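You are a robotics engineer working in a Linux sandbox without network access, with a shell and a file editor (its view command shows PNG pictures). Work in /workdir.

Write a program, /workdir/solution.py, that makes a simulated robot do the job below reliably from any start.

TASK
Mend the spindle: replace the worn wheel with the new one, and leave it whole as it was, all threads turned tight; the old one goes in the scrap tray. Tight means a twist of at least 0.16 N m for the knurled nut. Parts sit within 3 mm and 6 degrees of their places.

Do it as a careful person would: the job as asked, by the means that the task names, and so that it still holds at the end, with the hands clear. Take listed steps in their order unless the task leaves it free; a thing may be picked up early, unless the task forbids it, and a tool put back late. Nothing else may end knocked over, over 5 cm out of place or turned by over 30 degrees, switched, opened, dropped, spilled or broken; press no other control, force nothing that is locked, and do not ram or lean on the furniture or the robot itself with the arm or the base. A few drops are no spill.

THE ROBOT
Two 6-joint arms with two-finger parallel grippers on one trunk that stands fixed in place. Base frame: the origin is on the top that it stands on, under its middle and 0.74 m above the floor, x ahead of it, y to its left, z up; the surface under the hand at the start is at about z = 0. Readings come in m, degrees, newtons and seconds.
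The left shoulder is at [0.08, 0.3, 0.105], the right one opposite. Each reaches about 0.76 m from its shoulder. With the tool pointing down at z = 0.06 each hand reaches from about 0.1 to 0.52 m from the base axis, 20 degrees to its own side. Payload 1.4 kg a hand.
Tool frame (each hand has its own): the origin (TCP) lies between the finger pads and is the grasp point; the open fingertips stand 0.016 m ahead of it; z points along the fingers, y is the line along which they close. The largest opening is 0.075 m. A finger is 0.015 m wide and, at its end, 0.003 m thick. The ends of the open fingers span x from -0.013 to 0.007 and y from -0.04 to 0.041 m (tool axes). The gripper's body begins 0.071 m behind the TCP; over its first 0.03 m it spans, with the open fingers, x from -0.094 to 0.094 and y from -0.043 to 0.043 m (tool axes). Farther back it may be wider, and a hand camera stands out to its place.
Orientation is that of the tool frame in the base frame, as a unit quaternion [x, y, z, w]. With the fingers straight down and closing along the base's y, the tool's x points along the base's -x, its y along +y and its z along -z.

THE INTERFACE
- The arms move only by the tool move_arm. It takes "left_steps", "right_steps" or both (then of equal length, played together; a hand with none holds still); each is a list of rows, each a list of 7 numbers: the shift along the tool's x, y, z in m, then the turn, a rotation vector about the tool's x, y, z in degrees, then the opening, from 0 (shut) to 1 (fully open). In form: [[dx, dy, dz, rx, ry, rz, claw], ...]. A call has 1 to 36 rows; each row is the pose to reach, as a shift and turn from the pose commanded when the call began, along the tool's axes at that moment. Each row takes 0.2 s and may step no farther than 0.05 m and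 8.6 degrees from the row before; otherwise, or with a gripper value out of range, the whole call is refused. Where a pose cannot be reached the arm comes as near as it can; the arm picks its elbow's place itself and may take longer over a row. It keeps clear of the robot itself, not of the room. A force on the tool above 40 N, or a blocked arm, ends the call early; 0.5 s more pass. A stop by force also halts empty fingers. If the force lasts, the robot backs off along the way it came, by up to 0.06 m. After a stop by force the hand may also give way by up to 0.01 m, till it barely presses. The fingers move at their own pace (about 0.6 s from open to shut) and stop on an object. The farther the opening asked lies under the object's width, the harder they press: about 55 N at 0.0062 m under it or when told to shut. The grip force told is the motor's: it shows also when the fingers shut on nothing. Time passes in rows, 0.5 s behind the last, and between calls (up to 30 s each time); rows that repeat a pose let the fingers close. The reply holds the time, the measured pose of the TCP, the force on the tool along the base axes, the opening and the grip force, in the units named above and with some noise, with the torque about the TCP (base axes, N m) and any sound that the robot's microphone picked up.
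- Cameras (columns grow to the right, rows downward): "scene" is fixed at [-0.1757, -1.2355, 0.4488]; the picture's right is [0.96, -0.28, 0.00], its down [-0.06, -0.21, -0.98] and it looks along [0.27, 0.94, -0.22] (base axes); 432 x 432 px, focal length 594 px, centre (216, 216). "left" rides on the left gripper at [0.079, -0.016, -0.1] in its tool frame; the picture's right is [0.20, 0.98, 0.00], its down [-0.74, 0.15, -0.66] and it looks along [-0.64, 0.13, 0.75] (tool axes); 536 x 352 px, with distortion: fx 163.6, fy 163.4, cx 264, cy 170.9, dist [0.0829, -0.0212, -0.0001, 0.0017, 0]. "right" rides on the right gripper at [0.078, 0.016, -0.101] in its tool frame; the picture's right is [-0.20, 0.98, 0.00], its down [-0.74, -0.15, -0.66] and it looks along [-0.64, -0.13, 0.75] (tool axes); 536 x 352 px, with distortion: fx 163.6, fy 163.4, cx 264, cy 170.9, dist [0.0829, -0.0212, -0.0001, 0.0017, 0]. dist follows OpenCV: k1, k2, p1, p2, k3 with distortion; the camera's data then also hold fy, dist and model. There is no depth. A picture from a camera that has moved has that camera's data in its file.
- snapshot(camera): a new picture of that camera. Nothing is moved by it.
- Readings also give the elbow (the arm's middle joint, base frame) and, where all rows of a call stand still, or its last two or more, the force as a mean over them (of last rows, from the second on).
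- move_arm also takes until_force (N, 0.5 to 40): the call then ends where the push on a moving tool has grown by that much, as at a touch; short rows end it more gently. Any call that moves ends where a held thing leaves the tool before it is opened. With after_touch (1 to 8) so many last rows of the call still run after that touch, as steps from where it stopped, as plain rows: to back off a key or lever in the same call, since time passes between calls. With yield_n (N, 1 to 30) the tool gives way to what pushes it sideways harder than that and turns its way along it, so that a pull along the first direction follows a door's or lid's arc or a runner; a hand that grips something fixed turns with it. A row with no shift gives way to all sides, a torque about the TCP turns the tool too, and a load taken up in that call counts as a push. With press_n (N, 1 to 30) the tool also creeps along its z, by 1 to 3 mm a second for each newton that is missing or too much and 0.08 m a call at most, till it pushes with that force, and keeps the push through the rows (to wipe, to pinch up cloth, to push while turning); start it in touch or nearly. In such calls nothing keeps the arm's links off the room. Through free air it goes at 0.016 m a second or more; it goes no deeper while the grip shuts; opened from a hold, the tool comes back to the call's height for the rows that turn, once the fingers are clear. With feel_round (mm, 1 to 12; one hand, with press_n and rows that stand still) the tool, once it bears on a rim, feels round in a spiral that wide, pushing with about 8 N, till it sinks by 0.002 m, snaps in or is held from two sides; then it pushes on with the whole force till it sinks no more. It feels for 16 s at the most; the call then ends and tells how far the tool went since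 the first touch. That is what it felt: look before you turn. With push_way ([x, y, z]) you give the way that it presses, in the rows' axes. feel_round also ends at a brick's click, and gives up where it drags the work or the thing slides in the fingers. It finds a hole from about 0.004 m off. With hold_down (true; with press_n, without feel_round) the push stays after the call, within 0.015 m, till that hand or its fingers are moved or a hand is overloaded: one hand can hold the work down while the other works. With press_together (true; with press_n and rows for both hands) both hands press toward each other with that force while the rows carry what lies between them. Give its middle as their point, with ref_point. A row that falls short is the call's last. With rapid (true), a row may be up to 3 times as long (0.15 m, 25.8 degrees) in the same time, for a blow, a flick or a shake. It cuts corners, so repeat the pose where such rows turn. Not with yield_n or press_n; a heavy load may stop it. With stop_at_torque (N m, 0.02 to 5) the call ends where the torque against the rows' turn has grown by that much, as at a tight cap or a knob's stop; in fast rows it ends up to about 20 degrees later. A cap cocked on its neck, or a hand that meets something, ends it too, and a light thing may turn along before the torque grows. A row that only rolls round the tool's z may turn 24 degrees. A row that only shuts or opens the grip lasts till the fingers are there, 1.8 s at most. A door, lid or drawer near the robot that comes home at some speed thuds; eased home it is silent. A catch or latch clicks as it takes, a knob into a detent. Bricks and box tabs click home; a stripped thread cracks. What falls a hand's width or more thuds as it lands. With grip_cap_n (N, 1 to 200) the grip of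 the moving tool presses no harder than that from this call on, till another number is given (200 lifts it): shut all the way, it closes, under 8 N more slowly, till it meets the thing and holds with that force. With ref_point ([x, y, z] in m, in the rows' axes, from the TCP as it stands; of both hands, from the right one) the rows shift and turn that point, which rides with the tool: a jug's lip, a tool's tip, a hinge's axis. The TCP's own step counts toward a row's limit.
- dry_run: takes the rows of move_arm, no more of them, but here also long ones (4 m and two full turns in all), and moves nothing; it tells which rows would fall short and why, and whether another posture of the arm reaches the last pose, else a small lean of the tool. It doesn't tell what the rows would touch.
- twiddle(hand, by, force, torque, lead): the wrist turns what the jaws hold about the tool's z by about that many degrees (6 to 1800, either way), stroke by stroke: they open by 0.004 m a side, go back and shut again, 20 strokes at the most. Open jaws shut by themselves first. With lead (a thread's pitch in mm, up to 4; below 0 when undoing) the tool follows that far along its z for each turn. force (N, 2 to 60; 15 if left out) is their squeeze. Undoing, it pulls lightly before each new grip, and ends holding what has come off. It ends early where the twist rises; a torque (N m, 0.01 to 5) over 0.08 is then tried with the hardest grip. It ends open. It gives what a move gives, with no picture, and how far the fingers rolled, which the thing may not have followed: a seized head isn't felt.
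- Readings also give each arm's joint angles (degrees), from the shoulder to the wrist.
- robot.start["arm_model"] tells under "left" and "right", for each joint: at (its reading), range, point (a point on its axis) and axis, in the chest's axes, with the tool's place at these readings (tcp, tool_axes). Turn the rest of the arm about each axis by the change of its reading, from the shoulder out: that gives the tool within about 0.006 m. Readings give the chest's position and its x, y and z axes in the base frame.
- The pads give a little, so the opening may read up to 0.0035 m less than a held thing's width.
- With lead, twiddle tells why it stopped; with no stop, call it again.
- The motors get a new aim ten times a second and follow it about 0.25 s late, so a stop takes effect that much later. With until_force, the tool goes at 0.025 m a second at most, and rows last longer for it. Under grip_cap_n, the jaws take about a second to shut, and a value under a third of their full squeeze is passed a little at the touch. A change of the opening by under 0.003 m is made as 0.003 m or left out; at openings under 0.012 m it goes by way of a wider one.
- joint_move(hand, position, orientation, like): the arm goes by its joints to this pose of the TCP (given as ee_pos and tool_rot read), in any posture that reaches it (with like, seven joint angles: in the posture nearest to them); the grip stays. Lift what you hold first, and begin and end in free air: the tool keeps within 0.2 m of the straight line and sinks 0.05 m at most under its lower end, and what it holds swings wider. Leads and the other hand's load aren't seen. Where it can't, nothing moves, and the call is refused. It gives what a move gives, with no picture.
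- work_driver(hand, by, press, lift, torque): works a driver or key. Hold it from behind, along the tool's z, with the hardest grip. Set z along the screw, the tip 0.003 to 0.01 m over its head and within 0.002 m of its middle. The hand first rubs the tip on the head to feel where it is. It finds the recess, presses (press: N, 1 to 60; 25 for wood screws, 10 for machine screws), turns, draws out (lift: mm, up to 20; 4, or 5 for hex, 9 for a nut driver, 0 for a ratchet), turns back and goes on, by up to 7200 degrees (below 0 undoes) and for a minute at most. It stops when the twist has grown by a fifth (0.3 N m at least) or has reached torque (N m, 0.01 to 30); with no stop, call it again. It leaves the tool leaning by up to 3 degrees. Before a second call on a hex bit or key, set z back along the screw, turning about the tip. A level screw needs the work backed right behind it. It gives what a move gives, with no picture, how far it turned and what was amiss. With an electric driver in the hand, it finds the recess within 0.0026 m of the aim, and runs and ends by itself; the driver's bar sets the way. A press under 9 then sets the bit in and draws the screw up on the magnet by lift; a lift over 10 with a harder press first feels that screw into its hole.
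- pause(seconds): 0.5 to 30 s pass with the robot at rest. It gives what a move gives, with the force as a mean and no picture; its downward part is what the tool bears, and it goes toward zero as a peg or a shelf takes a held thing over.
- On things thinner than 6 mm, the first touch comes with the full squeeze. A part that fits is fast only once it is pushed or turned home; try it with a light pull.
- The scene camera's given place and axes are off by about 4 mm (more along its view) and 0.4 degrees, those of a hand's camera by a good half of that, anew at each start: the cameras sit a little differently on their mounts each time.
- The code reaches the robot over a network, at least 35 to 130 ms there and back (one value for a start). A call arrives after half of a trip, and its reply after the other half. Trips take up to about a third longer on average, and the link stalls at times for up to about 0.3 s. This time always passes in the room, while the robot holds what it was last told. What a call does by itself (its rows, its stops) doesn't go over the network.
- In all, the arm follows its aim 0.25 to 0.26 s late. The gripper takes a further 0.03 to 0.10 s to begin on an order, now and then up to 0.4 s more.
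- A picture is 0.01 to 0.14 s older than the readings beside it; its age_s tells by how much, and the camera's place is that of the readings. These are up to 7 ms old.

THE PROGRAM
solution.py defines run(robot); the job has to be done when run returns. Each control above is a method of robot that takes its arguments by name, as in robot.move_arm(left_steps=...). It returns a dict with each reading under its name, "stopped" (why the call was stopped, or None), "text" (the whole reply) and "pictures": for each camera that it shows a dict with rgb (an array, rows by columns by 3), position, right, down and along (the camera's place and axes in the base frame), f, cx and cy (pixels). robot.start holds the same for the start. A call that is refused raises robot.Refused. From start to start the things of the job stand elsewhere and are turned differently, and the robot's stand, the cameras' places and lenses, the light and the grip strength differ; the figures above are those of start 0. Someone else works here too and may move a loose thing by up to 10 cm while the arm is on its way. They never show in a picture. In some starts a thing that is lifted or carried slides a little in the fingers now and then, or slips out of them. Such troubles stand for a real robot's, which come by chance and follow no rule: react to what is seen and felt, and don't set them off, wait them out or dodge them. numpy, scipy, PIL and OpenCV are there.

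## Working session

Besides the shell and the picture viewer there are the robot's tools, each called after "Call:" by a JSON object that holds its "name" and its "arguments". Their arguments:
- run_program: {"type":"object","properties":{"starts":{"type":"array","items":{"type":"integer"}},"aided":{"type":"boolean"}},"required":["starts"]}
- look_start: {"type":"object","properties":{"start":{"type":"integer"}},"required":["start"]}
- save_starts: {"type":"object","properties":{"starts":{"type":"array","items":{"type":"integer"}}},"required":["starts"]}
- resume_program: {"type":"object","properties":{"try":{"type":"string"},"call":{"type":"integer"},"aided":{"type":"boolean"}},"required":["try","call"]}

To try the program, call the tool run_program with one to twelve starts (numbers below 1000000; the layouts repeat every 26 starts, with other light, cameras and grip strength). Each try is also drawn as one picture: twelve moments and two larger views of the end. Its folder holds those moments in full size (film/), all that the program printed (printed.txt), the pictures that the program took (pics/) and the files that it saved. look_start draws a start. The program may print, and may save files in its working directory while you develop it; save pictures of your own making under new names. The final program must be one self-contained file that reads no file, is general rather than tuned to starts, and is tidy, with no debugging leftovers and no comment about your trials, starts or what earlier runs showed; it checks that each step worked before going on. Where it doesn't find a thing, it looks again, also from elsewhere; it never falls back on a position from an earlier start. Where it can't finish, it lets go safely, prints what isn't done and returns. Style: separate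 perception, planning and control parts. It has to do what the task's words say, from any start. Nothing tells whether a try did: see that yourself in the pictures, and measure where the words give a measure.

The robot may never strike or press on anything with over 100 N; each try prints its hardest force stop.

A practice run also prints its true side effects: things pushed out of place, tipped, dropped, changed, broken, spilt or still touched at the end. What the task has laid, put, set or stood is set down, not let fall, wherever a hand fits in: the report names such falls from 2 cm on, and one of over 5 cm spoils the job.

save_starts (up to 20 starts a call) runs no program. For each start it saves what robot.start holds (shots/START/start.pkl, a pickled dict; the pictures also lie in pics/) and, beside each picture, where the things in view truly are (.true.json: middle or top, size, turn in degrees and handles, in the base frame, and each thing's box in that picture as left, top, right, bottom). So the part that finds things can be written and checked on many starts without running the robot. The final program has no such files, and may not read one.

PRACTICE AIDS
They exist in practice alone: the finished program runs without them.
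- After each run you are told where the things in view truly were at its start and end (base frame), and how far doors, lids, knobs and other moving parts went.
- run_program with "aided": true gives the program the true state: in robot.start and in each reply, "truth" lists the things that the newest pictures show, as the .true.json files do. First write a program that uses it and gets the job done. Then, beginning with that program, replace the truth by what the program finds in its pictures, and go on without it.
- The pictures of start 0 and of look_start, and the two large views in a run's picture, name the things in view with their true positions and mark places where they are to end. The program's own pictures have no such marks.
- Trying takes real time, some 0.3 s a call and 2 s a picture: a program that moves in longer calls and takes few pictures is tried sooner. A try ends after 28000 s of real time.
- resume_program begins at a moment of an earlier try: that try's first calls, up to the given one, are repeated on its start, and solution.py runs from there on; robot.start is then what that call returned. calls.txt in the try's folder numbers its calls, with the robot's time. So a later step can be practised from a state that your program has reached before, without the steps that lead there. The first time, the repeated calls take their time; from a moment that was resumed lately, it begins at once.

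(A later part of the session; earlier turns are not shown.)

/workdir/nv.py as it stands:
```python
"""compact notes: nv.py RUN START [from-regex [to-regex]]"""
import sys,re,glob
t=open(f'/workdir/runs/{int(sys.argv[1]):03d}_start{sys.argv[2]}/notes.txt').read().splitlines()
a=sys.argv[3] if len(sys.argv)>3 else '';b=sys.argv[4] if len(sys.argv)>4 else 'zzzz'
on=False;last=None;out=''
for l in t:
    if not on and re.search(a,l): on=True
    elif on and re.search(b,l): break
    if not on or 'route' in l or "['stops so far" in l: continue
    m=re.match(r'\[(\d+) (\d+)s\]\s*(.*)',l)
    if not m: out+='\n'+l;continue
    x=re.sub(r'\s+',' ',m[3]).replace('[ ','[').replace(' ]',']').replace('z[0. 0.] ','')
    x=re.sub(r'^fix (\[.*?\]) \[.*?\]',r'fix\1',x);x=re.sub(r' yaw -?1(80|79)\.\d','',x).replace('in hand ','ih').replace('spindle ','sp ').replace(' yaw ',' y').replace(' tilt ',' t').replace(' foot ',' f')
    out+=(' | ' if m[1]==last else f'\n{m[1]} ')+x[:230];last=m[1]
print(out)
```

Call:
{"name": "run_program", "arguments": {"starts": [87,88,89,90,91,92,93,94,95,96,97,98], "aided": true}}

```text
start 87: the program ran to its end; ended at 766 s after 418 calls; force stops 0; side effects: none; picture: runs/032_start87/film.png
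truly, at the start (base frame, m): new wheel middle [0.118, -0.457, 0.016], turned -47.0 degrees; wheel flange middle [0.2, -0.17, 0.113], turned -90.0 degrees; wheel guard middle [0.2, -0.17, 0.117], turned -90.0 degrees; worn wheel middle [0.2, -0.17, 0.09], turned -90.0 degrees; leaflet middle [0.449, -0.185, 0.133], turned -93.0 degrees; scrap tray middle [0.283, 0.134, 0.015], turned -96.0 degrees; lid knob middle [0.15, 0.42, 0.01], turned -90.0 degrees; tumbler lid middle [0.22, 0.565, 0.011], turned -90.0 degrees; spring board middle [0.035, 0.525, 0.01], turned -90.0 degrees
truly, at the end (base frame, m): new wheel middle [0.2, -0.17, 0.09], turned 93.0 degrees; wheel flange middle [0.2, -0.17, 0.113], turned -91.0 degrees; wheel guard middle [0.2, -0.17, 0.117], turned -90.0 degrees; worn wheel middle [0.283, 0.137, 0.02], turned -79.0 degrees; scrap top [0.283, 0.134, 0.004], turned -96.0 degrees; spring board middle [0.035, 0.525, 0.01], turned -90.0 degrees; guide pillar middle [0.099, -0.695, 0.053], turned -90.0 degrees; guide pillar middle [0.051, -0.695, 0.053], turned -90.0 degrees; leaflet middle [0.449, -0.185, 0.133], turned -93.0 degrees; die bush middle [0.18, -0.75, 0.011], turned -90.0 degrees; scrap tray middle [0.283, 0.134, 0.015], turned -96.0 degrees; punch middle [0.051, -0.74, 0.034], turned -90.0 degrees; die spring middle [0.245, -0.765, 0.015], turned -90.0 degrees; white tool block middle [0.075, -0.77, 0.013], turned -90.0 degrees
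The new wheel is on, the nut is tight, the guard is back and the worn wheel lies in the scrap tray.

start 88: the program ran to its end; ended at 719 s after 420 calls; force stops 0; side effects: none; picture: runs/032_start88/film.png
truly, at the start (base frame, m): new wheel middle [0.27, -0.081, 0.016], turned -167.0 degrees; wheel guard middle [0.2, 0.08, 0.117], turned -90.0 degrees; worn wheel middle [0.2, 0.08, 0.09], turned -90.0 degrees; scrap top [0.24, 0.309, 0.004], turned -72.0 degrees; scrap tray middle [0.24, 0.309, 0.015], turned -72.0 degrees; leaflet middle [0.459, 0.146, 0.133], turned -94.0 degrees; die spring middle [0.245, -0.515, 0.015], turned -90.0 degrees; die bush middle [0.18, -0.5, 0.011], turned -90.0 degrees; guide pillar middle [0.099, -0.445, 0.053], turned -90.0 degrees; punch middle [0.099, -0.49, 0.034], turned -90.0 degrees; guide pillar middle [0.051, -0.445, 0.053], turned -90.0 degrees; punch middle [0.051, -0.49, 0.034], turned -90.0 degrees; white tool block middle [0.075, -0.52, 0.013], turned -90.0 degrees; lid knob middle [0.15, 0.67, 0.01], turned -90.0 degrees
truly, at the end (base frame, m): new wheel middle [0.2, 0.08, 0.09], turned 174.0 degrees; wheel flange middle [0.2, 0.08, 0.113], turned -90.0 degrees; wheel guard middle [0.2, 0.08, 0.117], turned -90.0 degrees; worn wheel middle [0.239, 0.311, 0.02], turned 0.0 degrees; scrap top [0.24, 0.309, 0.004], turned -72.0 degrees; guide pillar middle [0.099, -0.445, 0.053], turned -90.0 degrees; punch middle [0.099, -0.49, 0.034], turned -90.0 degrees; die bush middle [0.18, -0.5, 0.011], turned -90.0 degrees; guide pillar middle [0.051, -0.445, 0.053], turned -90.0 degrees; die spring middle [0.245, -0.515, 0.015], turned -90.0 degrees; punch middle [0.051, -0.49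, 0.034], turned -90.0 degrees; white tool block middle [0.075, -0.52, 0.013], turned -90.0 degrees; scrap tray middle [0.24, 0.309, 0.015], turned -72.0 degrees; bowl nut middle [0.035, 0.67, 0.014], turned -90.0 degrees; thick washer middle [0.035, 0.735, 0.017], turned -90.0 degrees; leaflet middle [0.459, 0.146, 0.133], turned -94.0 degrees
The new wheel is on, the nut is tight, the guard is back and the worn wheel lies in the scrap tray.

start 89: the program ran to its end; ended at 745 s after 411 calls; force stops 0; side effects: none; picture: runs/032_start89/film.png
truly, at the start (base frame, m): new wheel middle [0.304, -0.131, 0.016], turned -67.0 degrees; wheel flange middle [0.2, -0.07, 0.113], turned -90.0 degrees; wheel guard middle [0.2, -0.07, 0.117], turned -90.0 degrees; worn wheel middle [0.2, -0.07, 0.09], turned -90.0 degrees; leaflet middle [0.459, -0.188, 0.133], turned -89.0 degrees; scrap tray middle [0.235, 0.181, 0.015], turned -56.0 degrees; guide pillar middle [0.099, -0.595, 0.053], turned -90.0 degrees; die spring middle [0.245, -0.665, 0.015], turned -90.0 degrees; guide pillar middle [0.051, -0.595, 0.053], turned -90.0 degrees; punch middle [0.099, -0.64, 0.034], turned -90.0 degrees; tumbler lid middle [0.22, 0.665, 0.011], turned -90.0 degrees
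truly, at the end (base frame, m): new wheel middle [0.2, -0.07, 0.09], turned -17.0 degrees; wheel flange middle [0.2, -0.07, 0.113], turned -90.0 degrees; wheel guard middle [0.2, -0.07, 0.117], turned -90.0 degrees; worn wheel middle [0.234, 0.183, 0.02], turned -80.0 degrees; scrap top [0.235, 0.181, 0.004], turned -56.0 degrees; guide pillar middle [0.099, -0.595, 0.053], turned -90.0 degrees; guide pillar middle [0.051, -0.595, 0.053], turned -90.0 degrees; die bush middle [0.18, -0.65, 0.011], turned -90.0 degrees; punch middle [0.051, -0.64, 0.034], turned -90.0 degrees; die spring middle [0.245, -0.665, 0.015], turned -90.0 degrees; white tool block middle [0.075, -0.67, 0.013], turned -90.0 degrees; scrap tray middle [0.235, 0.181, 0.015], turned -56.0 degrees; leaflet middle [0.459, -0.188, 0.133], turned -89.0 degrees
The new wheel is on, the nut is tight, the guard is back and the worn wheel lies in the scrap tray.

start 90: the program ran to its end; ended at 833 s after 475 calls; force stops 0; side effects: none; picture: runs/032_start90/film.png
truly, at the start (base frame, m): new wheel middle [0.173, -0.482, 0.016], turned 146.0 degrees; wheel flange middle [0.2, -0.17, 0.113], turned -90.0 degrees; wheel guard middle [0.2, -0.17, 0.117], turned -90.0 degrees; knurled nut middle [0.2, -0.17, 0.127], turned -90.0 degrees; worn wheel middle [0.2, -0.17, 0.09], turned -90.0 degrees; scrap top [0.149, 0.059, 0.004], turned -86.0 degrees; leaflet middle [0.427, -0.105, 0.133], turned -88.0 degrees; lid knob middle [0.15, 0.42, 0.01], turned -90.0 degrees; tumbler lid middle [0.22, 0.565, 0.011], turned -90.0 degrees; scrap tray middle [0.149, 0.059, 0.015], turned -86.0 degrees; bowl nut middle [0.035, 0.42, 0.014], turned -90.0 degrees; thick washer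 middle [0.035, 0.485, 0.017], turned -90.0 degrees; coil spring middle [0.035, 0.53, 0.027], turned -90.0 degrees; spring board middle [0.035, 0.525, 0.01], turned -90.0 degrees
truly, at the end (base frame, m): new wheel middle [0.2, -0.17, 0.09], turned -105.0 degrees; wheel flange middle [0.2, -0.17, 0.113], turned -95.0 degrees; wheel guard middle [0.2, -0.17, 0.117], turned -90.0 degrees; knurled nut middle [0.2, -0.17, 0.127], turned -20.0 degrees; worn wheel middle [0.149, 0.061, 0.02], turned -50.0 degrees; scrap top [0.149, 0.059, 0.004], turned -86.0 degrees; lid knob middle [0.15, 0.42, 0.01], turned -90.0 degrees; tumbler lid middle [0.22, 0.565, 0.011], turned -90.0 degrees; thick washer middle [0.035, 0.485, 0.017], turned -90.0 degrees; bowl nut middle [0.035, 0.42, 0.014], turned -90.0 degrees; coil spring middle [0.035, 0.53, 0.027], turned -90.0 degrees; spring board middle [0.035, 0.525, 0.01], turned -90.0 degrees; guide pillar middle [0.099, -0.695, 0.053], turned -90.0 degrees; guide pillar middle [0.051, -0.695, 0.053], turned -90.0 degrees; die bush middle [0.18, -0.75, 0.011], turned -90.0 degrees; punch middle [0.051, -0.74, 0.034], turned -90.0 degrees
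Trouble: the nut slipped out of the fingers.
Trouble: the nut slipped out of the fingers.
Trouble: the flange slipped out of the fingers.
The new wheel is on, the nut is tight, the guard is back and the worn wheel lies in the scrap tray.

start 91: the program ran to its end; ended at 767 s after 441 calls; force stops 0; side effects: none; picture: runs/032_start91/film.png
truly, at the start (base frame, m): new wheel middle [0.249, -0.339, 0.016], turned -159.0 degrees; wheel flange middle [0.2, -0.17, 0.113], turned -90.0 degrees; wheel guard middle [0.2, -0.17, 0.117], turned -90.0 degrees; worn wheel middle [0.2, -0.17, 0.09], turned -90.0 degrees; scrap top [0.176, 0.129, 0.004], turned -78.0 degrees; leaflet middle [0.484, -0.078, 0.133], turned -88.0 degrees; scrap tray middle [0.176, 0.129, 0.015], turned -78.0 degrees; tumbler lid middle [0.22, 0.565, 0.011], turned -90.0 degrees; bowl nut middle [0.035, 0.42, 0.014], turned -90.0 degrees; thick washer middle [0.035, 0.485, 0.017], turned -90.0 degrees; coil spring middle [0.035, 0.53, 0.027], turned -90.0 degrees; spring board middle [0.035, 0.525, 0.01], turned -90.0 degrees
truly, at the end (base frame, m): wheel guard middle [0.2, -0.17, 0.117], turned -90.0 degrees; worn wheel middle [0.176, 0.133, 0.02], turned -69.0 degrees; scrap top [0.176, 0.129, 0.004], turned -78.0 degrees; tumbler lid middle [0.22, 0.565, 0.011], turned -90.0 degrees; bowl nut middle [0.035, 0.42, 0.014], turned -90.0 degrees; thick washer middle [0.035, 0.485, 0.017], turned -90.0 degrees; coil spring middle [0.035, 0.53, 0.027], turned -90.0 degrees; spring board middle [0.035, 0.525, 0.01], turned -90.0 degrees; guide pillar middle [0.099, -0.695, 0.053], turned -90.0 degrees; guide pillar middle [0.051, -0.695, 0.053], turned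 -90.0 degrees; die bush middle [0.18, -0.75, 0.011], turned -90.0 degrees; punch middle [0.051, -0.74, 0.034], turned -90.0 degrees; scrap tray middle [0.176, 0.129, 0.015], turned -78.0 degrees; die spring middle [0.245, -0.765, 0.015], turned -90.0 degrees; white tool block middle [0.075, -0.77, 0.013], turned -90.0 degrees
Trouble: the guard slipped out of the fingers.
Trouble: the nut slipped out of the fingers.
The new wheel is on, the nut is tight, the guard is back and the worn wheel lies in the scrap tray.

start 92: the program ran to its end; ended at 790 s after 463 calls; force stops 0; side effects: none; picture: runs/032_start92/film.png
truly, at the start (base frame, m): new wheel middle [0.225, -0.373, 0.016], turned -88.0 degrees; wheel flange middle [0.2, -0.17, 0.113], turned -90.0 degrees; wheel guard middle [0.2, -0.17, 0.117], turned -90.0 degrees; worn wheel middle [0.2, -0.17, 0.09], turned -90.0 degrees; scrap top [0.163, 0.1, 0.004], turned -96.0 degrees; leaflet middle [0.429, -0.143, 0.133], turned -91.0 degrees; scrap tray middle [0.163, 0.1, 0.015], turned -96.0 degrees; tumbler lid middle [0.22, 0.565, 0.011], turned -90.0 degrees
truly, at the end (base frame, m): new wheel middle [0.2, -0.17, 0.09], turned 6.0 degrees; wheel flange middle [0.2, -0.17, 0.113], turned -90.0 degrees; wheel guard middle [0.2, -0.17, 0.117], turned -90.0 degrees; worn wheel middle [0.161, 0.104, 0.02], turned -60.0 degrees; scrap top [0.163, 0.1, 0.004], turned -96.0 degrees; guide pillar middle [0.099, -0.695, 0.053], turned -90.0 degrees; guide pillar middle [0.051, -0.695, 0.053], turned -90.0 degrees; die bush middle [0.18, -0.75, 0.011], turned -90.0 degrees; punch middle [0.051, -0.74, 0.034], turned -90.0 degrees; die spring middle [0.245, -0.765, 0.015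], turned -90.0 degrees; leaflet middle [0.429, -0.143, 0.133], turned -91.0 degrees; scrap tray middle [0.163, 0.1, 0.015], turned -96.0 degrees; white tool block middle [0.075, -0.77, 0.013], turned -90.0 degrees
Trouble: the new wheel slipped out of the fingers.
Trouble: the nut slipped out of the fingers.
The new wheel is on, the nut is tight, the guard is back and the worn wheel lies in the scrap tray.

start 93: the program ran to its end; ended at 805 s after 468 calls; force stops 0; side effects: none; picture: runs/032_start93/film.png
truly, at the start (base frame, m): new wheel middle [0.21, -0.377, 0.016], turned 157.0 degrees; wheel flange middle [0.2, -0.17, 0.113], turned -90.0 degrees; wheel guard middle [0.2, -0.17, 0.117], turned -90.0 degrees; worn wheel middle [0.2, -0.17, 0.09], turned -90.0 degrees; scrap top [0.2, 0.055, 0.004], turned -72.0 degrees; leaflet middle [0.429, -0.094, 0.133], turned -86.0 degrees; scrap tray middle [0.2, 0.055, 0.015], turned -72.0 degrees; tumbler lid middle [0.22, 0.565, 0.011], turned -90.0 degrees
truly, at the end (base frame, m): new wheel middle [0.2, -0.17, 0.09], turned -104.0 degrees; wheel flange middle [0.2, -0.17, 0.113], turned -95.0 degrees; wheel guard middle [0.2, -0.17, 0.117], turned -90.0 degrees; worn wheel middle [0.205, 0.058, 0.02], turned -69.0 degrees; scrap top [0.2, 0.055, 0.004], turned -72.0 degrees; guide pillar middle [0.099, -0.695, 0.053], turned -90.0 degrees; guide pillar middle [0.051, -0.695, 0.053], turned -90.0 degrees; die bush middle [0.18, -0.75, 0.011], turned -90.0 degrees; punch middle [0.051, -0.74, 0.034], turned -90.0 degrees; die spring middle [0.245, -0.765, 0.015], turned -90.0 degrees; white tool block middle [0.075, -0.77, 0.013], turned -90.0 degrees; leaflet middle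 [0.429, -0.094, 0.133], turned -86.0 degrees; scrap tray middle [0.2, 0.055, 0.015], turned -72.0 degrees
Trouble: the flange slipped out of the fingers.
Trouble: the flange slipped out of the fingers.
Trouble: the flange slipped out of the fingers.
The new wheel is on, the nut is tight, the guard is back and the worn wheel lies in the scrap tray.

start 94: the program ran to its end; ended at 777 s after 426 calls; force stops 0; side effects: none; picture: runs/032_start94/film.png
truly, at the start (base frame, m): new wheel middle [0.151, -0.248, 0.016], turned 80.0 degrees; wheel flange middle [0.15, -0.02, 0.113], turned -90.0 degrees; wheel guard middle [0.15, -0.02, 0.117], turned -90.0 degrees; worn wheel middle [0.15, -0.02, 0.09], turned -90.0 degrees; scrap top [0.267, 0.262, 0.004], turned -51.0 degrees; scrap tray middle [0.267, 0.262, 0.015], turned -51.0 degrees; die spring middle [0.195, -0.615, 0.015], turned -90.0 degrees; die bush middle [0.13, -0.6, 0.011], turned -90.0 degrees; guide pillar middle [0.049, -0.545, 0.053], turned -90.0 degrees; guide pillar middle [0.001, -0.545, 0.053], turned -90.0 degrees; white tool block middle [0.025, -0.62, 0.013], turned -90.0 degrees; leaflet middle [0.36, -0.112, 0.133], turned -96.0 degrees; lid knob middle [0.1, 0.57, 0.01], turned -90.0 degrees
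truly, at the end (base frame, m): new wheel middle [0.15, -0.02, 0.09], turned 140.0 degrees; wheel flange middle [0.15, -0.02, 0.113], turned -92.0 degrees; wheel guard middle [0.15, -0.02, 0.117], turned -90.0 degrees; worn wheel middle [0.271, 0.267, 0.02], turned -30.0 degrees; scrap top [0.267, 0.262, 0.004], turned -51.0 degrees; guide pillar middle [0.049, -0.545, 0.053], turned -90.0 degrees; lid knob middle [0.1, 0.57, 0.01], turned -90.0 degrees; die bush middle [0.13, -0.6, 0.011], turned -90.0 degrees; guide pillar middle [0.001, -0.545, 0.053], turned -90.0 degrees; die spring middle [0.195, -0.615, 0.015], turned -90.0 degrees; punch middle [0.049, -0.59, 0.034], turned -90.0 degrees; scrap tray middle [0.267, 0.262, 0.015], turned -51.0 degrees; punch middle [0.001, -0.59, 0.034], turned -90.0 degrees; white tool block middle [0.025, -0.62, 0.013], turned -90.0 degrees; bowl nut middle [-0.015, 0.57, 0.014], turned -90.0 degrees; tumbler lid middle [0.17, 0.715, 0.011], turned -90.0 degrees
The new wheel is on, the nut is tight, the guard is back and the worn wheel lies in the scrap tray.

start 95: the program ran to its end; ended at 764 s after 418 calls; force stops 0; side effects: none; picture: runs/032_start95/film.png
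truly, at the start (base frame, m): new wheel middle [0.247, -0.2, 0.016], turned -75.0 degrees; wheel flange middle [0.2, -0.07, 0.113], turned -90.0 degrees; wheel guard middle [0.2, -0.07, 0.117], turned -90.0 degrees; knurled nut middle [0.2, -0.07, 0.127], turned -90.0 degrees; worn wheel middle [0.2, -0.07, 0.09], turned -90.0 degrees; scrap top [0.244, 0.244, 0.004], turned -104.0 degrees; scrap tray middle [0.244, 0.244, 0.015], turned -104.0 degrees; leaflet middle [0.451, -0.052, 0.133], turned -89.0 degrees; die spring middle [0.245, -0.665, 0.015], turned -90.0 degrees; guide pillar middle [0.051, -0.595, 0.053], turned -90.0 degrees
truly, at the end (base frame, m): new wheel middle [0.2, -0.07, 0.09], turned -95.0 degrees; wheel guard middle [0.2, -0.07, 0.117], turned -90.0 degrees; worn wheel middle [0.246, 0.246, 0.02], turned -20.0 degrees; scrap top [0.245, 0.244, 0.004], turned -104.0 degrees; guide pillar middle [0.099, -0.595, 0.053], turned -90.0 degrees; guide pillar middle [0.051, -0.595, 0.053], turned -90.0 degrees; scrap tray middle [0.245, 0.244, 0.015], turned -104.0 degrees; die bush middle [0.18, -0.65, 0.011], turned -90.0 degrees; punch middle [0.051, -0.64, 0.034], turned -90.0 degrees; die spring middle [0.245, -0.665, 0.015], turned -90.0 degrees; tumbler lid middle [0.22, 0.665, 0.011], turned -90.0 degrees; white tool block middle [0.075, -0.67, 0.013], turned -90.0 degrees
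The new wheel is on, the nut is tight, the guard is back and the worn wheel lies in the scrap tray.

start 96: the program ran to its end; ended at 868 s after 498 calls; force stops 0; side effects: none; picture: runs/032_start96/film.png
truly, at the start (base frame, m): new wheel middle [0.142, -0.17, 0.016], turned -8.0 degrees; wheel flange middle [0.2, 0.03, 0.113], turned -90.0 degrees; wheel guard middle [0.2, 0.03, 0.117], turned -90.0 degrees; knurled nut middle [0.2, 0.03, 0.127], turned -90.0 degrees; worn wheel middle [0.2, 0.03, 0.09], turned -90.0 degrees; scrap top [0.268, 0.26, 0.004], turned -80.0 degrees; scrap tray middle [0.268, 0.26, 0.015], turned -80.0 degrees; leaflet middle [0.395, -0.096, 0.133], turned -89.0 degrees; guide pillar middle [0.099, -0.495, 0.053], turned -90.0 degrees; die spring middle [0.245, -0.565, 0.015], turned -90.0 degrees; die bush middle [0.18, -0.55, 0.011], turned -90.0 degrees; punch middle [0.099, -0.54, 0.034], turned -90.0 degrees; guide pillar middle [0.051, -0.495, 0.053], turned -90.0 degrees; punch middle [0.051, -0.54, 0.034], turned -90.0 degrees; white tool block middle [0.075, -0.57, 0.013], turned -90.0 degrees
truly, at the end (base frame, m): new wheel middle [0.2, 0.03, 0.09], turned -3.0 degrees; wheel flange middle [0.2, 0.03, 0.113], turned -90.0 degrees; wheel guard middle [0.2, 0.03, 0.117], turned -90.0 degrees; knurled nut middle [0.2, 0.03, 0.127], turned 165.0 degrees; worn wheel middle [0.269, 0.262, 0.02], turned -31.0 degrees; scrap top [0.268, 0.26, 0.004], turned -80.0 degrees; guide pillar middle [0.099, -0.495, 0.053], turned -90.0 degrees; punch middle [0.099, -0.54, 0.034], turned -90.0 degrees; guide pillar middle [0.051, -0.495, 0.053], turned -90.0 degrees; die bush middle [0.18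, -0.55, 0.011], turned -90.0 degrees; die spring middle [0.245, -0.565, 0.015], turned -90.0 degrees; punch middle [0.051, -0.54, 0.034], turned -90.0 degrees; white tool block middle [0.075, -0.57, 0.013], turned -90.0 degrees; scrap tray middle [0.268, 0.26, 0.015], turned -80.0 degrees; leaflet middle [0.395, -0.096, 0.133], turned -89.0 degrees
Trouble: the nut slipped out of the fingers.
Trouble: the nut slipped out of the fingers.
Trouble: the nut slipped out of the fingers.
Trouble: the nut slipped out of the fingers.
Trouble: the nut slipped out of the fingers.
The new wheel is on, the nut is tight, the guard is back and the worn wheel lies in the scrap tray.

start 97: the program ran to its end; ended at 787 s after 436 calls; force stops 0; side effects: none; picture: runs/032_start97/film.png
truly, at the start (base frame, m): new wheel middle [0.094, -0.094, 0.016], turned -157.0 degrees; wheel flange middle [0.2, -0.07, 0.113], turned -90.0 degrees; wheel guard middle [0.2, -0.07, 0.117], turned -90.0 degrees; knurled nut middle [0.2, -0.07, 0.127], turned -90.0 degrees; worn wheel middle [0.2, -0.07, 0.09], turned -90.0 degrees; scrap top [0.231, 0.223, 0.004], turned -71.0 degrees; scrap tray middle [0.231, 0.223, 0.015], turned -71.0 degrees; leaflet middle [0.49, 0.013, 0.133], turned -99.0 degrees; tumbler lid middle [0.22, 0.665, 0.011], turned -90.0 degrees; bowl nut middle [0.035, 0.52, 0.014], turned -90.0 degrees
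truly, at the end (base frame, m): new wheel middle [0.2, -0.07, 0.09], turned 133.0 degrees; wheel flange middle [0.2, -0.07, 0.113], turned -91.0 degrees; wheel guard middle [0.2, -0.07, 0.117], turned -90.0 degrees; knurled nut middle [0.2, -0.07, 0.127], turned -47.0 degrees; worn wheel middle [0.232, 0.229, 0.02], turned -80.0 degrees; scrap top [0.231, 0.223, 0.004], turned -71.0 degrees; guide pillar middle [0.099, -0.595, 0.053], turned -90.0 degrees; guide pillar middle [0.051, -0.595, 0.053], turned -90.0 degrees; bowl nut middle [0.035, 0.52, 0.014], turned -90.0 degrees; punch middle [0.099, -0.64, 0.034], turned -90.0 degrees; scrap tray middle [0.231, 0.223, 0.015], turned -71.0 degrees; die bush middle [0.18, -0.65, 0.011], turned -90.0 degrees; thick washer middle [0.035, 0.585, 0.017], turned -90.0 degrees; die spring middle [0.245, -0.665, 0.015], turned -90.0 degrees; tumbler lid middle [0.22, 0.665, 0.011], turned -90.0 degrees; punch middle [0.051, -0.64, 0.034], turned -90.0 degrees
Trouble: the guard slipped out of the fingers.
The new wheel is on, the nut is tight, the guard is back and the worn wheel lies in the scrap tray.

start 98: the program ran to its end; ended at 721 s after 408 calls; force stops 0; side effects: none; picture: runs/032_start98/film.png
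truly, at the start (base frame, m): new wheel middle [0.212, -0.169, 0.016], turned 125.0 degrees; wheel flange middle [0.2, -0.02, 0.113], turned -90.0 degrees; wheel guard middle [0.2, -0.02, 0.117], turned -90.0 degrees; worn wheel middle [0.2, -0.02, 0.09], turned -90.0 degrees; scrap top [0.194, 0.172, 0.004], turned -112.0 degrees; scrap tray middle [0.194, 0.172, 0.015], turned -112.0 degrees; leaflet middle [0.472, 0.097, 0.133], turned -76.0 degrees; die spring middle [0.245, -0.615, 0.015], turned -90.0 degrees; die bush middle [0.18, -0.6, 0.011], turned -90.0 degrees; guide pillar middle [0.099, -0.545, 0.053], turned -90.0 degrees; tumbler lid middle [0.22, 0.715, 0.011], turned -90.0 degrees
truly, at the end (base frame, m): new wheel middle [0.2, -0.02, 0.09], turned 154.0 degrees; wheel flange middle [0.2, -0.02, 0.113], turned -90.0 degrees; wheel guard middle [0.2, -0.02, 0.117], turned -90.0 degrees; worn wheel middle [0.191, 0.177, 0.02], turned -89.0 degrees; scrap top [0.194, 0.172, 0.004], turned -112.0 degrees; guide pillar middle [0.099, -0.545, 0.053], turned -90.0 degrees; guide pillar middle [0.051, -0.545, 0.053], turned -90.0 degrees; punch middle [0.099, -0.59, 0.034], turned -90.0 degrees; die bush middle [0.18, -0.6, 0.011], turned -90.0 degrees; die spring middle [0.245, -0.615, 0.015], turned -90.0 degrees; punch middle [0.051, -0.59, 0.034], turned -90.0 degrees; white tool block middle [0.075, -0.62, 0.013], turned -90.0 degrees; scrap tray middle [0.194, 0.172, 0.015], turned -112.0 degrees
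The new wheel is on, the nut is tight, the guard is back and the worn wheel lies in the scrap tray.
```

```bash
cd /workdir && wc -l big.txt; grep -E "FAIL|<|Error" big.txt | cut -c1-330
```

```text
40 big.txt
11: 2 ok guR20 mv(gu 0.33,-0.47) n120 nuR17 mv(nu 0.45,-0.26) flR6 mv(fl 0.42,-0.37) woR18 mv(ne 0.23,-0.22) neR21 flR36 nuR20 <ut does not go on the spindle in this grip.> nuR32 n120 guR118 top0.15 c279 130s
11: 5 ok guR20 mv(gu 0.35,-0.40) n120 nuR17 flR6 mv(fl 0.41,-0.33) woR18 mv(tr 0.20,0.29) <hand does not get to the tray.> woL22 mv(ne 0.20,-0.29) neR34 <shove> flR17 mv(nu 0.20,-0.45) nuR32 n120 guR67 top0.15 c310 65s
11: 8 ok guR20 mv(gu 0.28,-0.42) n120 nuR17 mv(nu 0.40,-0.44) flR6 mv(fl 0.55,-0.37) woR18 mv(ne 0.20,-0.36) neR19 flR27 <lange does not go on the spindle in this grip.> flR34 nuR24 n120 guR70 top0.15 c303 58s
11: 12 ok guR20 mv(gu 0.42,-0.60) n105 nuR17 mv(nu 0.32,-0.53) flR6 mv(fl 0.42,-0.37) woR18 mv(tr 0.21,0.02) mv(ne 0.13,-0.54) neR24 flR20 <lange does not go on the spindle in this grip.> flR36 nuR25 n105 guR112 top0.15 c300 28s
11: 14 ok guR20 n120 nuR17 mv(nu 0.24,-0.55) flR6 mv(fl 0.35,-0.40) woR18 mv(tr 0.16,0.05) mv(ne 0.15,-0.34) neR3 <ew wheel does not go on the spindle in this grip.> neR23 flR14 nuR21 n120 mv(gu 0.29,-0.61) guR113 top0.15 c309 38s
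11: 19 ok guR20 mv(gu 0.28,-0.45) n120 nuR17 flR6 woR18 mv(tr 0.30,0.28) <hand does not get to the tray.> woL23 mv(ne 0.04,-0.11) neR23 mv(fl 0.34,-0.37) flR13 mv(nu 0.28,-0.25) nuR32 n120 guR99 top0.15 c270 18s
11: 23 ok guR20 n120 nuR17 mv(nu 0.44,-0.35) flR6 mv(fl 0.11,-0.59) woR17 mv(ne 0.15,-0.42) neR23 flR36 nuR20 <ut does not go on the spindle in this grip.> nuR32 n120 mv(gu 0.37,-0.60) guR117 top0.15 c292 17s
12: 3 ok guR20 mv(gu 0.14,-0.53) n120 nuR17 mv(nu 0.38,-0.48) flR6 woR18 mv(ne 0.15,-0.32) <shove> neR5 <ew wheel does not go on the spindle in this grip.> neR34 mv(fl 0.30,-0.03) flR31 nuR32 n120 guR53 top0.15 c271 19s
12: 4 ok guR20 mv(gu 0.36,-0.47) n120 nuR17 mv(nu 0.38,-0.30) flR6 woR18 mv(tr 0.18,0.11) mv(ne 0.18,-0.25) neR27 <ew wheel does not go on the spindle in this grip.> neR39 mv(fl 0.44,-0.33) flR24 nuR6 n120 guR119 top0.15 c308 19s
12: 8 ok guR20 mv(gu 0.25,-0.42) n120 nuR17 mv(nu 0.49,-0.40) flR6 mv(fl 0.38,-0.42) woR18 mv(tr 0.22,0.31) <hand does not get to the tray.> woL24 mv(ne 0.21,-0.21) neR18 flR20 nuR32 n120 guR57 top0.15 c307 25s
```

```bash
cd /workdir && cat sl.py; python3 sl.py 29 32 | cut -c1-260; python3 nv.py 32 96 "STEP nut" | grep -v " in 0\.\| load \|stroke\|on sp nut" | cut -c1-240 | head -70
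```

```text
from dl import *
import re
TN={"guard": "wheel guard", "nut": "knurled nut", "flange": "wheel flange"}
for f in sorted(sum([glob.glob(f'runs/{int(n):03d}_*/notes.txt') for n in sys.argv[1:]],[])):
    t=open(f).read()
    for m in re.finditer(r'\[(\d+) \d+s\] TROUBLE the (.*) slipped',t):
        L=pickle.load(open(f.replace('notes.txt','log.pkl'),'rb'))['log'];k=int(m[1]);e=L[k];side='left' if 'left_steps' in e['kw'] else 'right'
        prev=next(x for x in L[k-1::-1] if side+'_ee_pos' in x['r']);tk=[x for x in re.finditer(r'\[(\d+) (\d+)s\] STEP (.*)',t) if int(x[1])<k][-1]
        g=next(x for x in L[k-1::-1] if 'grip_cap_n' in x['kw'])
        aft=next((y for x in L[k:] for y in x['r'].get('truth',[]) if x['name']=='snapshot' and y['name']==TN.get(m[2],m[2])),None)
        print(f[5:16],k,tk[3],'| grip',g['r'][side+'_ee_pos'],g['r']['clock'],'| from',prev['r'][side+'_ee_pos'],prev['r']['clock'],'| stop',e['r'][side+'_ee_pos'],e['r']['clock'],str(e['r']['stopped'])[:18],'| then',aft and (aft['centre'],aft['tilt']))
029_start76 208 new wheel spindle | grip [0.1754, -0.4508, 0.0226] 373.6 | from [0.2261, -0.3834, 0.1052] 377.7 | stop [0.2259, -0.3836, 0.1056] 378.5 None | then ([0.199, -0.424, 0.016], 0)
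029_start78 265 nut spindle | grip [0.2913, -0.5933, 0.0221] 474.3 | from [0.292, -0.5933, 0.0596] 476.1 | stop [0.2918, -0.5934, 0.0593] 476.9 None | then ([0.295, -0.583, 0.007], 0)
029_start79 185 worn wheel tray | grip [0.2011, -0.0716, 0.0997] 350.4 | from [0.2011, -0.072, 0.1431] 352.6 | stop [0.2015, -0.0723, 0.1431] 353.4 None | then ([0.2, -0.07, 0.09], 0)
029_start79 251 flange spindle | grip [0.4061, -0.3017, 0.0215] 433.2 | from [0.3804, -0.3005, 0.1216] 437.7 | stop [0.3804, -0.3008, 0.1214] 438.5 None | then ([0.4, -0.304, 0.007], 0)
029_start80 242 flange spindle | grip [0.2811, -0.2454, 0.0205] 424.2 | from [0.2799, -0.2461, 0.0575] 425.8 | stop [0.28, -0.2461, 0.0574] 426.6 None | then ([0.282, -0.244, 0.007], 0)
032_start90 146 nut table | grip [0.1948, -0.1629, 0.148] 294.3 | from [0.2145, -0.1943, 0.1918] 303.1 | stop [0.2144, -0.194, 0.1916] 304.0 None | then ([0.195, -0.281, 0.007], 0)
032_start90 167 nut table | grip [0.1918, -0.2855, 0.0189] 328.5 | from [0.242, -0.3562, 0.0634] 332.5 | stop [0.2421, -0.3559, 0.0635] 333.4 None | then ([0.209, -0.305, 0.007], 0)
032_start90 279 flange spindle | grip [0.0601, -0.5896, 0.0277] 492.5 | from [0.0597, -0.5876, 0.0631] 494.1 | stop [0.0598, -0.5875, 0.0629] 494.9 None | then ([0.066, -0.575, 0.007], 0)
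032_start91 35 guard table | grip [0.2039, -0.1794, 0.1613] 65.4 | from [0.2046, -0.1786, 0.2321] 67.7 | stop [0.2047, -0.1786, 0.2321] 68.5 None | then ([0.202, -0.175, 0.117], 0)
032_start91 284 nut spindle | grip [0.3891, -0.4556, 0.0152] 472.9 | from [0.3918, -0.3451, 0.131] 477.0 | stop [0.3918, -0.3451, 0.1309] 477.8 None | then ([0.402, -0.384, 0.007], 0)
032_start92 214 new wheel spindle | grip [0.2218, -0.3685, 0.0204] 390.9 | from [0.2205, -0.3696, 0.0584] 393.1 | stop [0.2207, -0.3694, 0.0585] 393.9 None | then ([0.224, -0.372, 0.016], 0)
032_start92 295 nut spindle | grip [0.0875, -0.5631, 0.0189] 487.1 | from [0.2073, -0.5056, 0.1018] 491.3 | stop [0.2071, -0.5057, 0.1017] 492.0 None | then ([0.171, -0.543, 0.007], 0)
032_start93 168 flange table | grip [0.1972, -0.1703, 0.1308] 327.9 | from [0.4108, -0.4361, 0.065] 335.1 | stop [0.4111, -0.4357, 0.0653] 335.9 None | then ([0.409, -0.412, 0.007], 0)
032_start93 185 flange table | grip [0.4062, -0.4133, 0.0238] 354.8 | from [0.4049, -0.4127, 0.0591] 356.4 | stop [0.4049, -0.4129, 0.0589] 357.2 None | then ([0.406, -0.411, 0.007], 0)
032_start93 201 flange table | grip [0.4034, -0.4122, 0.0237] 374.5 | from [0.4025, -0.412, 0.0586] 376.1 | stop [0.4024, -0.4119, 0.0583] 376.9 None | then ([0.404, -0.408, 0.007], 0)
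032_start96 146 nut table | grip [0.2089, -0.4392, 0.2313] 294.4 | from [0.209, -0.4392, 0.2313] 300.6 | stop [0.209, -0.4392, 0.2313] 301.4 None | then ([0.2, 0.03, 0.136], 0)
032_start96 159 nut table | grip [0.209, -0.4392, 0.2314] 316.9 | from [0.209, -0.4392, 0.2314] 319.8 | stop [0.209, -0.4392, 0.2314] 320.7 None | then ([0.2, 0.03, 0.136], 0)
032_start96 174 nut table | grip [0.209, -0.4392, 0.2314] 336.4 | from [0.209, -0.4392, 0.2314] 339.4 | stop [0.209, -0.4392, 0.2314] 340.2 None | then ([0.2, 0.03, 0.136], 0)
032_start96 190 nut table | grip [0.209, -0.4392, 0.2314] 357.1 | from [0.209, -0.4392, 0.2314] 360.7 | stop [0.209, -0.4392, 0.2314] 361.5 None | then ([0.2, 0.03, 0.136], 0)
032_start96 204 nut table | grip [0.209, -0.4392, 0.2314] 377.0 | from [0.209, -0.4392, 0.2314] 380.7 | stop [0.209, -0.4392, 0.2314] 381.5 None | then ([0.2, 0.03, 0.136], 0)
032_start97 404 guard spindle | grip [0.3057, -0.363, 0.104] 741.3 | from [0.3036, -0.3627, 0.1404] 743.6 | stop [0.3035, -0.3626, 0.1403] 744.4 None | then ([0.295, -0.35, 0.053], 0)

49 STEP nut table
52 sp 0.79 244 | fix[0.7 -0.2 -2.2]
55 sp 0.89 264 | fix[0.8 -0.7 -0.8]
119 pull 14 0.0004
125 pull 15 0.0005
132 pull 16 0.0003
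138 pull 17 0.0002
144 pull 18 0.0061
145 EXTRA ['stopped in row 3 (left hand): the held thing left the tool; the commanded pose is now the measured one'] | STOP left stopped in row 3 (left hand): the held thing left the tool; the commanded pose is now the measured one 0.0009 0
146 resync (0.0001414213562373013, 0.0) 0.0 | TROUBLE the nut slipped out of the fingers
147 STEP nut table
151 sp 0.86 251 | fix[-0.6 0. 0.1]
154 sp 0.89 281 | fix[-0.2 -0.4 -0.3]
158 EXTRA ['stopped in row 10 (left hand): the held thing left the tool; the commanded pose is now the measured one'] | STOP left stopped in row 10 (left hand): the held thing left the tool; the commanded pose is now the measured one 0.0243
159 resync (0.0007280109889280572, 0.15233367960830674) 0.0 | TROUBLE the nut slipped out of the fingers
161 STEP nut table
165 sp 0.86 248 | fix[-0. 0.4 0.4]
169 sp 0.9 286 | fix[-0.2 -0.3 -0.7]
173 EXTRA ['stopped in row 10 (left hand): the held thing left the tool; the commanded pose is now the measured one'] | STOP left stopped in row 10 (left hand): the held thing left the tool; the commanded pose is now the measured one 0.0242
174 resync (0.0009110433579144285, 0.15976256557305804) 0.0 | TROUBLE the nut slipped out of the fingers
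176 STEP nut table
180 sp 0.85 244 | fix[-1.4 -0.3 0.4]
185 sp 0.9 281 | fix[0.8 0.4 -0.5]
189 EXTRA ['stopped in row 14 (left hand): the held thing left the tool; the commanded pose is now the measured one'] | STOP left stopped in row 14 (left hand): the held thing left the tool; the commanded pose is now the measured one 0.0258
190 resync (0.0011661903789690607, 0.1336306097996277) 0.0 | TROUBLE the nut slipped out of the fingers
192 STEP nut table
196 sp 0.86 249 | fix[0.1 0.6 0.1]
199 sp 0.9 284 | fix[-0.1 -0.5 -0.5]
203 EXTRA ['stopped in row 14 (left hand): the held thing left the tool; the commanded pose is now the measured one'] | STOP left stopped in row 14 (left hand): the held thing left the tool; the commanded pose is now the measured one 0.0259
204 resync (0.0008124038404636005, 0.0) 0.0 | TROUBLE the nut slipped out of the fingers
206 STEP nut table
210 sp 0.85 247 | fix[0. 0.2 0.3]
214 sp 0.9 283 | fix[-0.6 -0.4 -0.6]
219 pull 0 0.0041
225 pull 1 0.0058
227 ih[(0.95, 63)] | took left 0.032 [0.6 -0.8 18.6] z[-11.9 0.] T[0.198, 0.032] f0.149 y-135 t0
229 ih[(0.94, 62)] | park [430. 240. 0.] y-10.0 0
236 down -0.011 [429.1 239.8 -3.7] z[0.1 -0.3] y-10.0 [1.6, -1.3, 4.6]
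240 look at nut [427.7 240.6 -1.5] y-9.9 [(0.89, 78)] T[0.43, 0.234] f0.0 y-142 t0 | STEP flange table
243 sp 0.86 262 | fix[0.1 0.6 -0.3]
246 sp 0.83 235 | fix[-0.7 -0. -0.6]
250 ih[(0.78, 77)] | took left 0.0248 [3.5 -0.8 22.1] z[-16.8 0.] T[0.2, 0.031] f0.148 y-90 t0
252 ih[(0.77, 70)] | park [260. 450. 0.] y40.0 0
257 down -0.005 [259.1 448.6 0.1] z[0.3 0.2] y39.8 [-0.4, -0.5, 5.5]
261 look at flange [259. 449.1 0.4] y39.9 [(0.85, 98), (0.4, 52)] T[0.265, 0.44] f0.0 y10 t0 | STEP worn wheel tray
264 sp 0.88 204 | fix[0.1 0.5 -0.7]
268 sp 0.87 254 | fix[0.2 -0.4 -0.1]
272 ih[(0.82, 81)] | took left 0.0524 [5.1 -0.8 24.7] z[-19.7 0.2] T[0.2, 0.031] f0.148 y-90 t0
274 ih[(0.81, 70)] | look at tray [267.7 266.7 0.] y99.8 [(0.69, 153)] T[0.268, 0.26] f0.0 y-80 t0
279 down -0.005 [267.3 267.4 4.] z[-0. -0.1] y0.2 [-0.5, 0.1, 5.5]
283 look at worn wheel [267.5 267.7 4.4] y0.2 [(0.84, 58)] T[0.269, 0.262] f0.004 y-31 t0 | STEP new wheel spindle
287 find new wheel [('[205.5 -238.7 3.5] y0.0', 1.0, 119, '')] T[0.208, -0.241] f0.0 y-10 t0 | look at new wheel [140.2 -164.7 -0.7] y0.0 [(0.0, 0)] T[0.208, -0.241] f0.0 y-10 t0 | find new wheel [('[205.5 -238.7 3.5] y0.0', 1.0, 119, '')] 
291 look at new wheel [205.7 -241.8 1.5] y0.0 [(1.0, 159)] T[0.208, -0.241] f0.0 y-10 t0
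294 look at new wheel [205.6 -241.4 1.7] y0.0 [(1.0, 178)] T[0.208, -0.241] f0.0 y-10 t0
300 ih[(0.98, 124)] | took left 0.0524 [8.7 -1. 22.6] z[-30.2 -0.1] T[0.206, -0.238] f0.029 y-11 t1
322 sp 0.92 106 | fix[0.1 0.7 0.3] | on sp new wheel 1.0 138 [0.2 0.2 74.] z[0.2 0.4] y0.0 T[0.2, 0.03] f0.074 y-3 t0 | STEP flange spindle
325 look at flange [259.1 446.4 0.] y39.9 [(0.85, 98), (0.55, 30)] T[0.265, 0.44] f0.0 y10 t0
328 look at flange [259.8 445.4 -0.1] y39.9 [(0.86, 89), (0.5, 36)] T[0.265, 0.44] f0.0 y10 t0
332 ih[(0.78, 70)] | took left 0.0248 [2.8 -0.8 22.3] z[-16.8 0.] T[0.262, 0.438] f0.035 y10 t1
350 sp 0.92 195 | fix[-0.3 0.3 -0.1] | on sp flange 0.68 57 [-0.2 0. 106.] z[-0.5 0.4] y0.0 T[0.2, 0.03] f0.106 y-90 t0 | STEP nut spindle
353 look at nut [427.1 239.2 -1.3] y-9.9 [(0.93, 79)] T[0.43, 0.234] f0.0 y-142 t0
356 look at nut [427. 237.4 -2.] y-9.9 [(0.93, 90)] T[0.43, 0.234] f0.0 y-142 t0
361 ih[(0.88, 57)] | took left 0.032 [0.6 -0.7 18.6] z[-11.9 0.] T[0.427, 0.234] f0.034 y-142 t1
453 EXTRA ['stopped in row 8 (left hand): the torque grew by the amount asked; the commanded pose is now the measured one'] | STOP left stopped in row 8 (left hand): the torque grew by the amount asked; the commanded pose is now the measure
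459 tighten 1.5 0.4 [-1.2, 0.4, 0.1] [-0.18, -0.01, 0.29]
460 tighten 3.0 0.9 [-1.3, 1.4, -0.1] [-0.17, -0.15, 0.32]
461 tighten 4.5 2.3 [-1.3, 1.4, -0.5] [-0.4, -0.1, 0.28]
462 tighten 6.0 3.7 [-1.2, 1.2, -0.7] [-0.27, -0.11, 0.29]
463 tighten 7.5 5.2 [-1.2, 0.3, 0.4] [-0.33, -0.11, 0.35]
```

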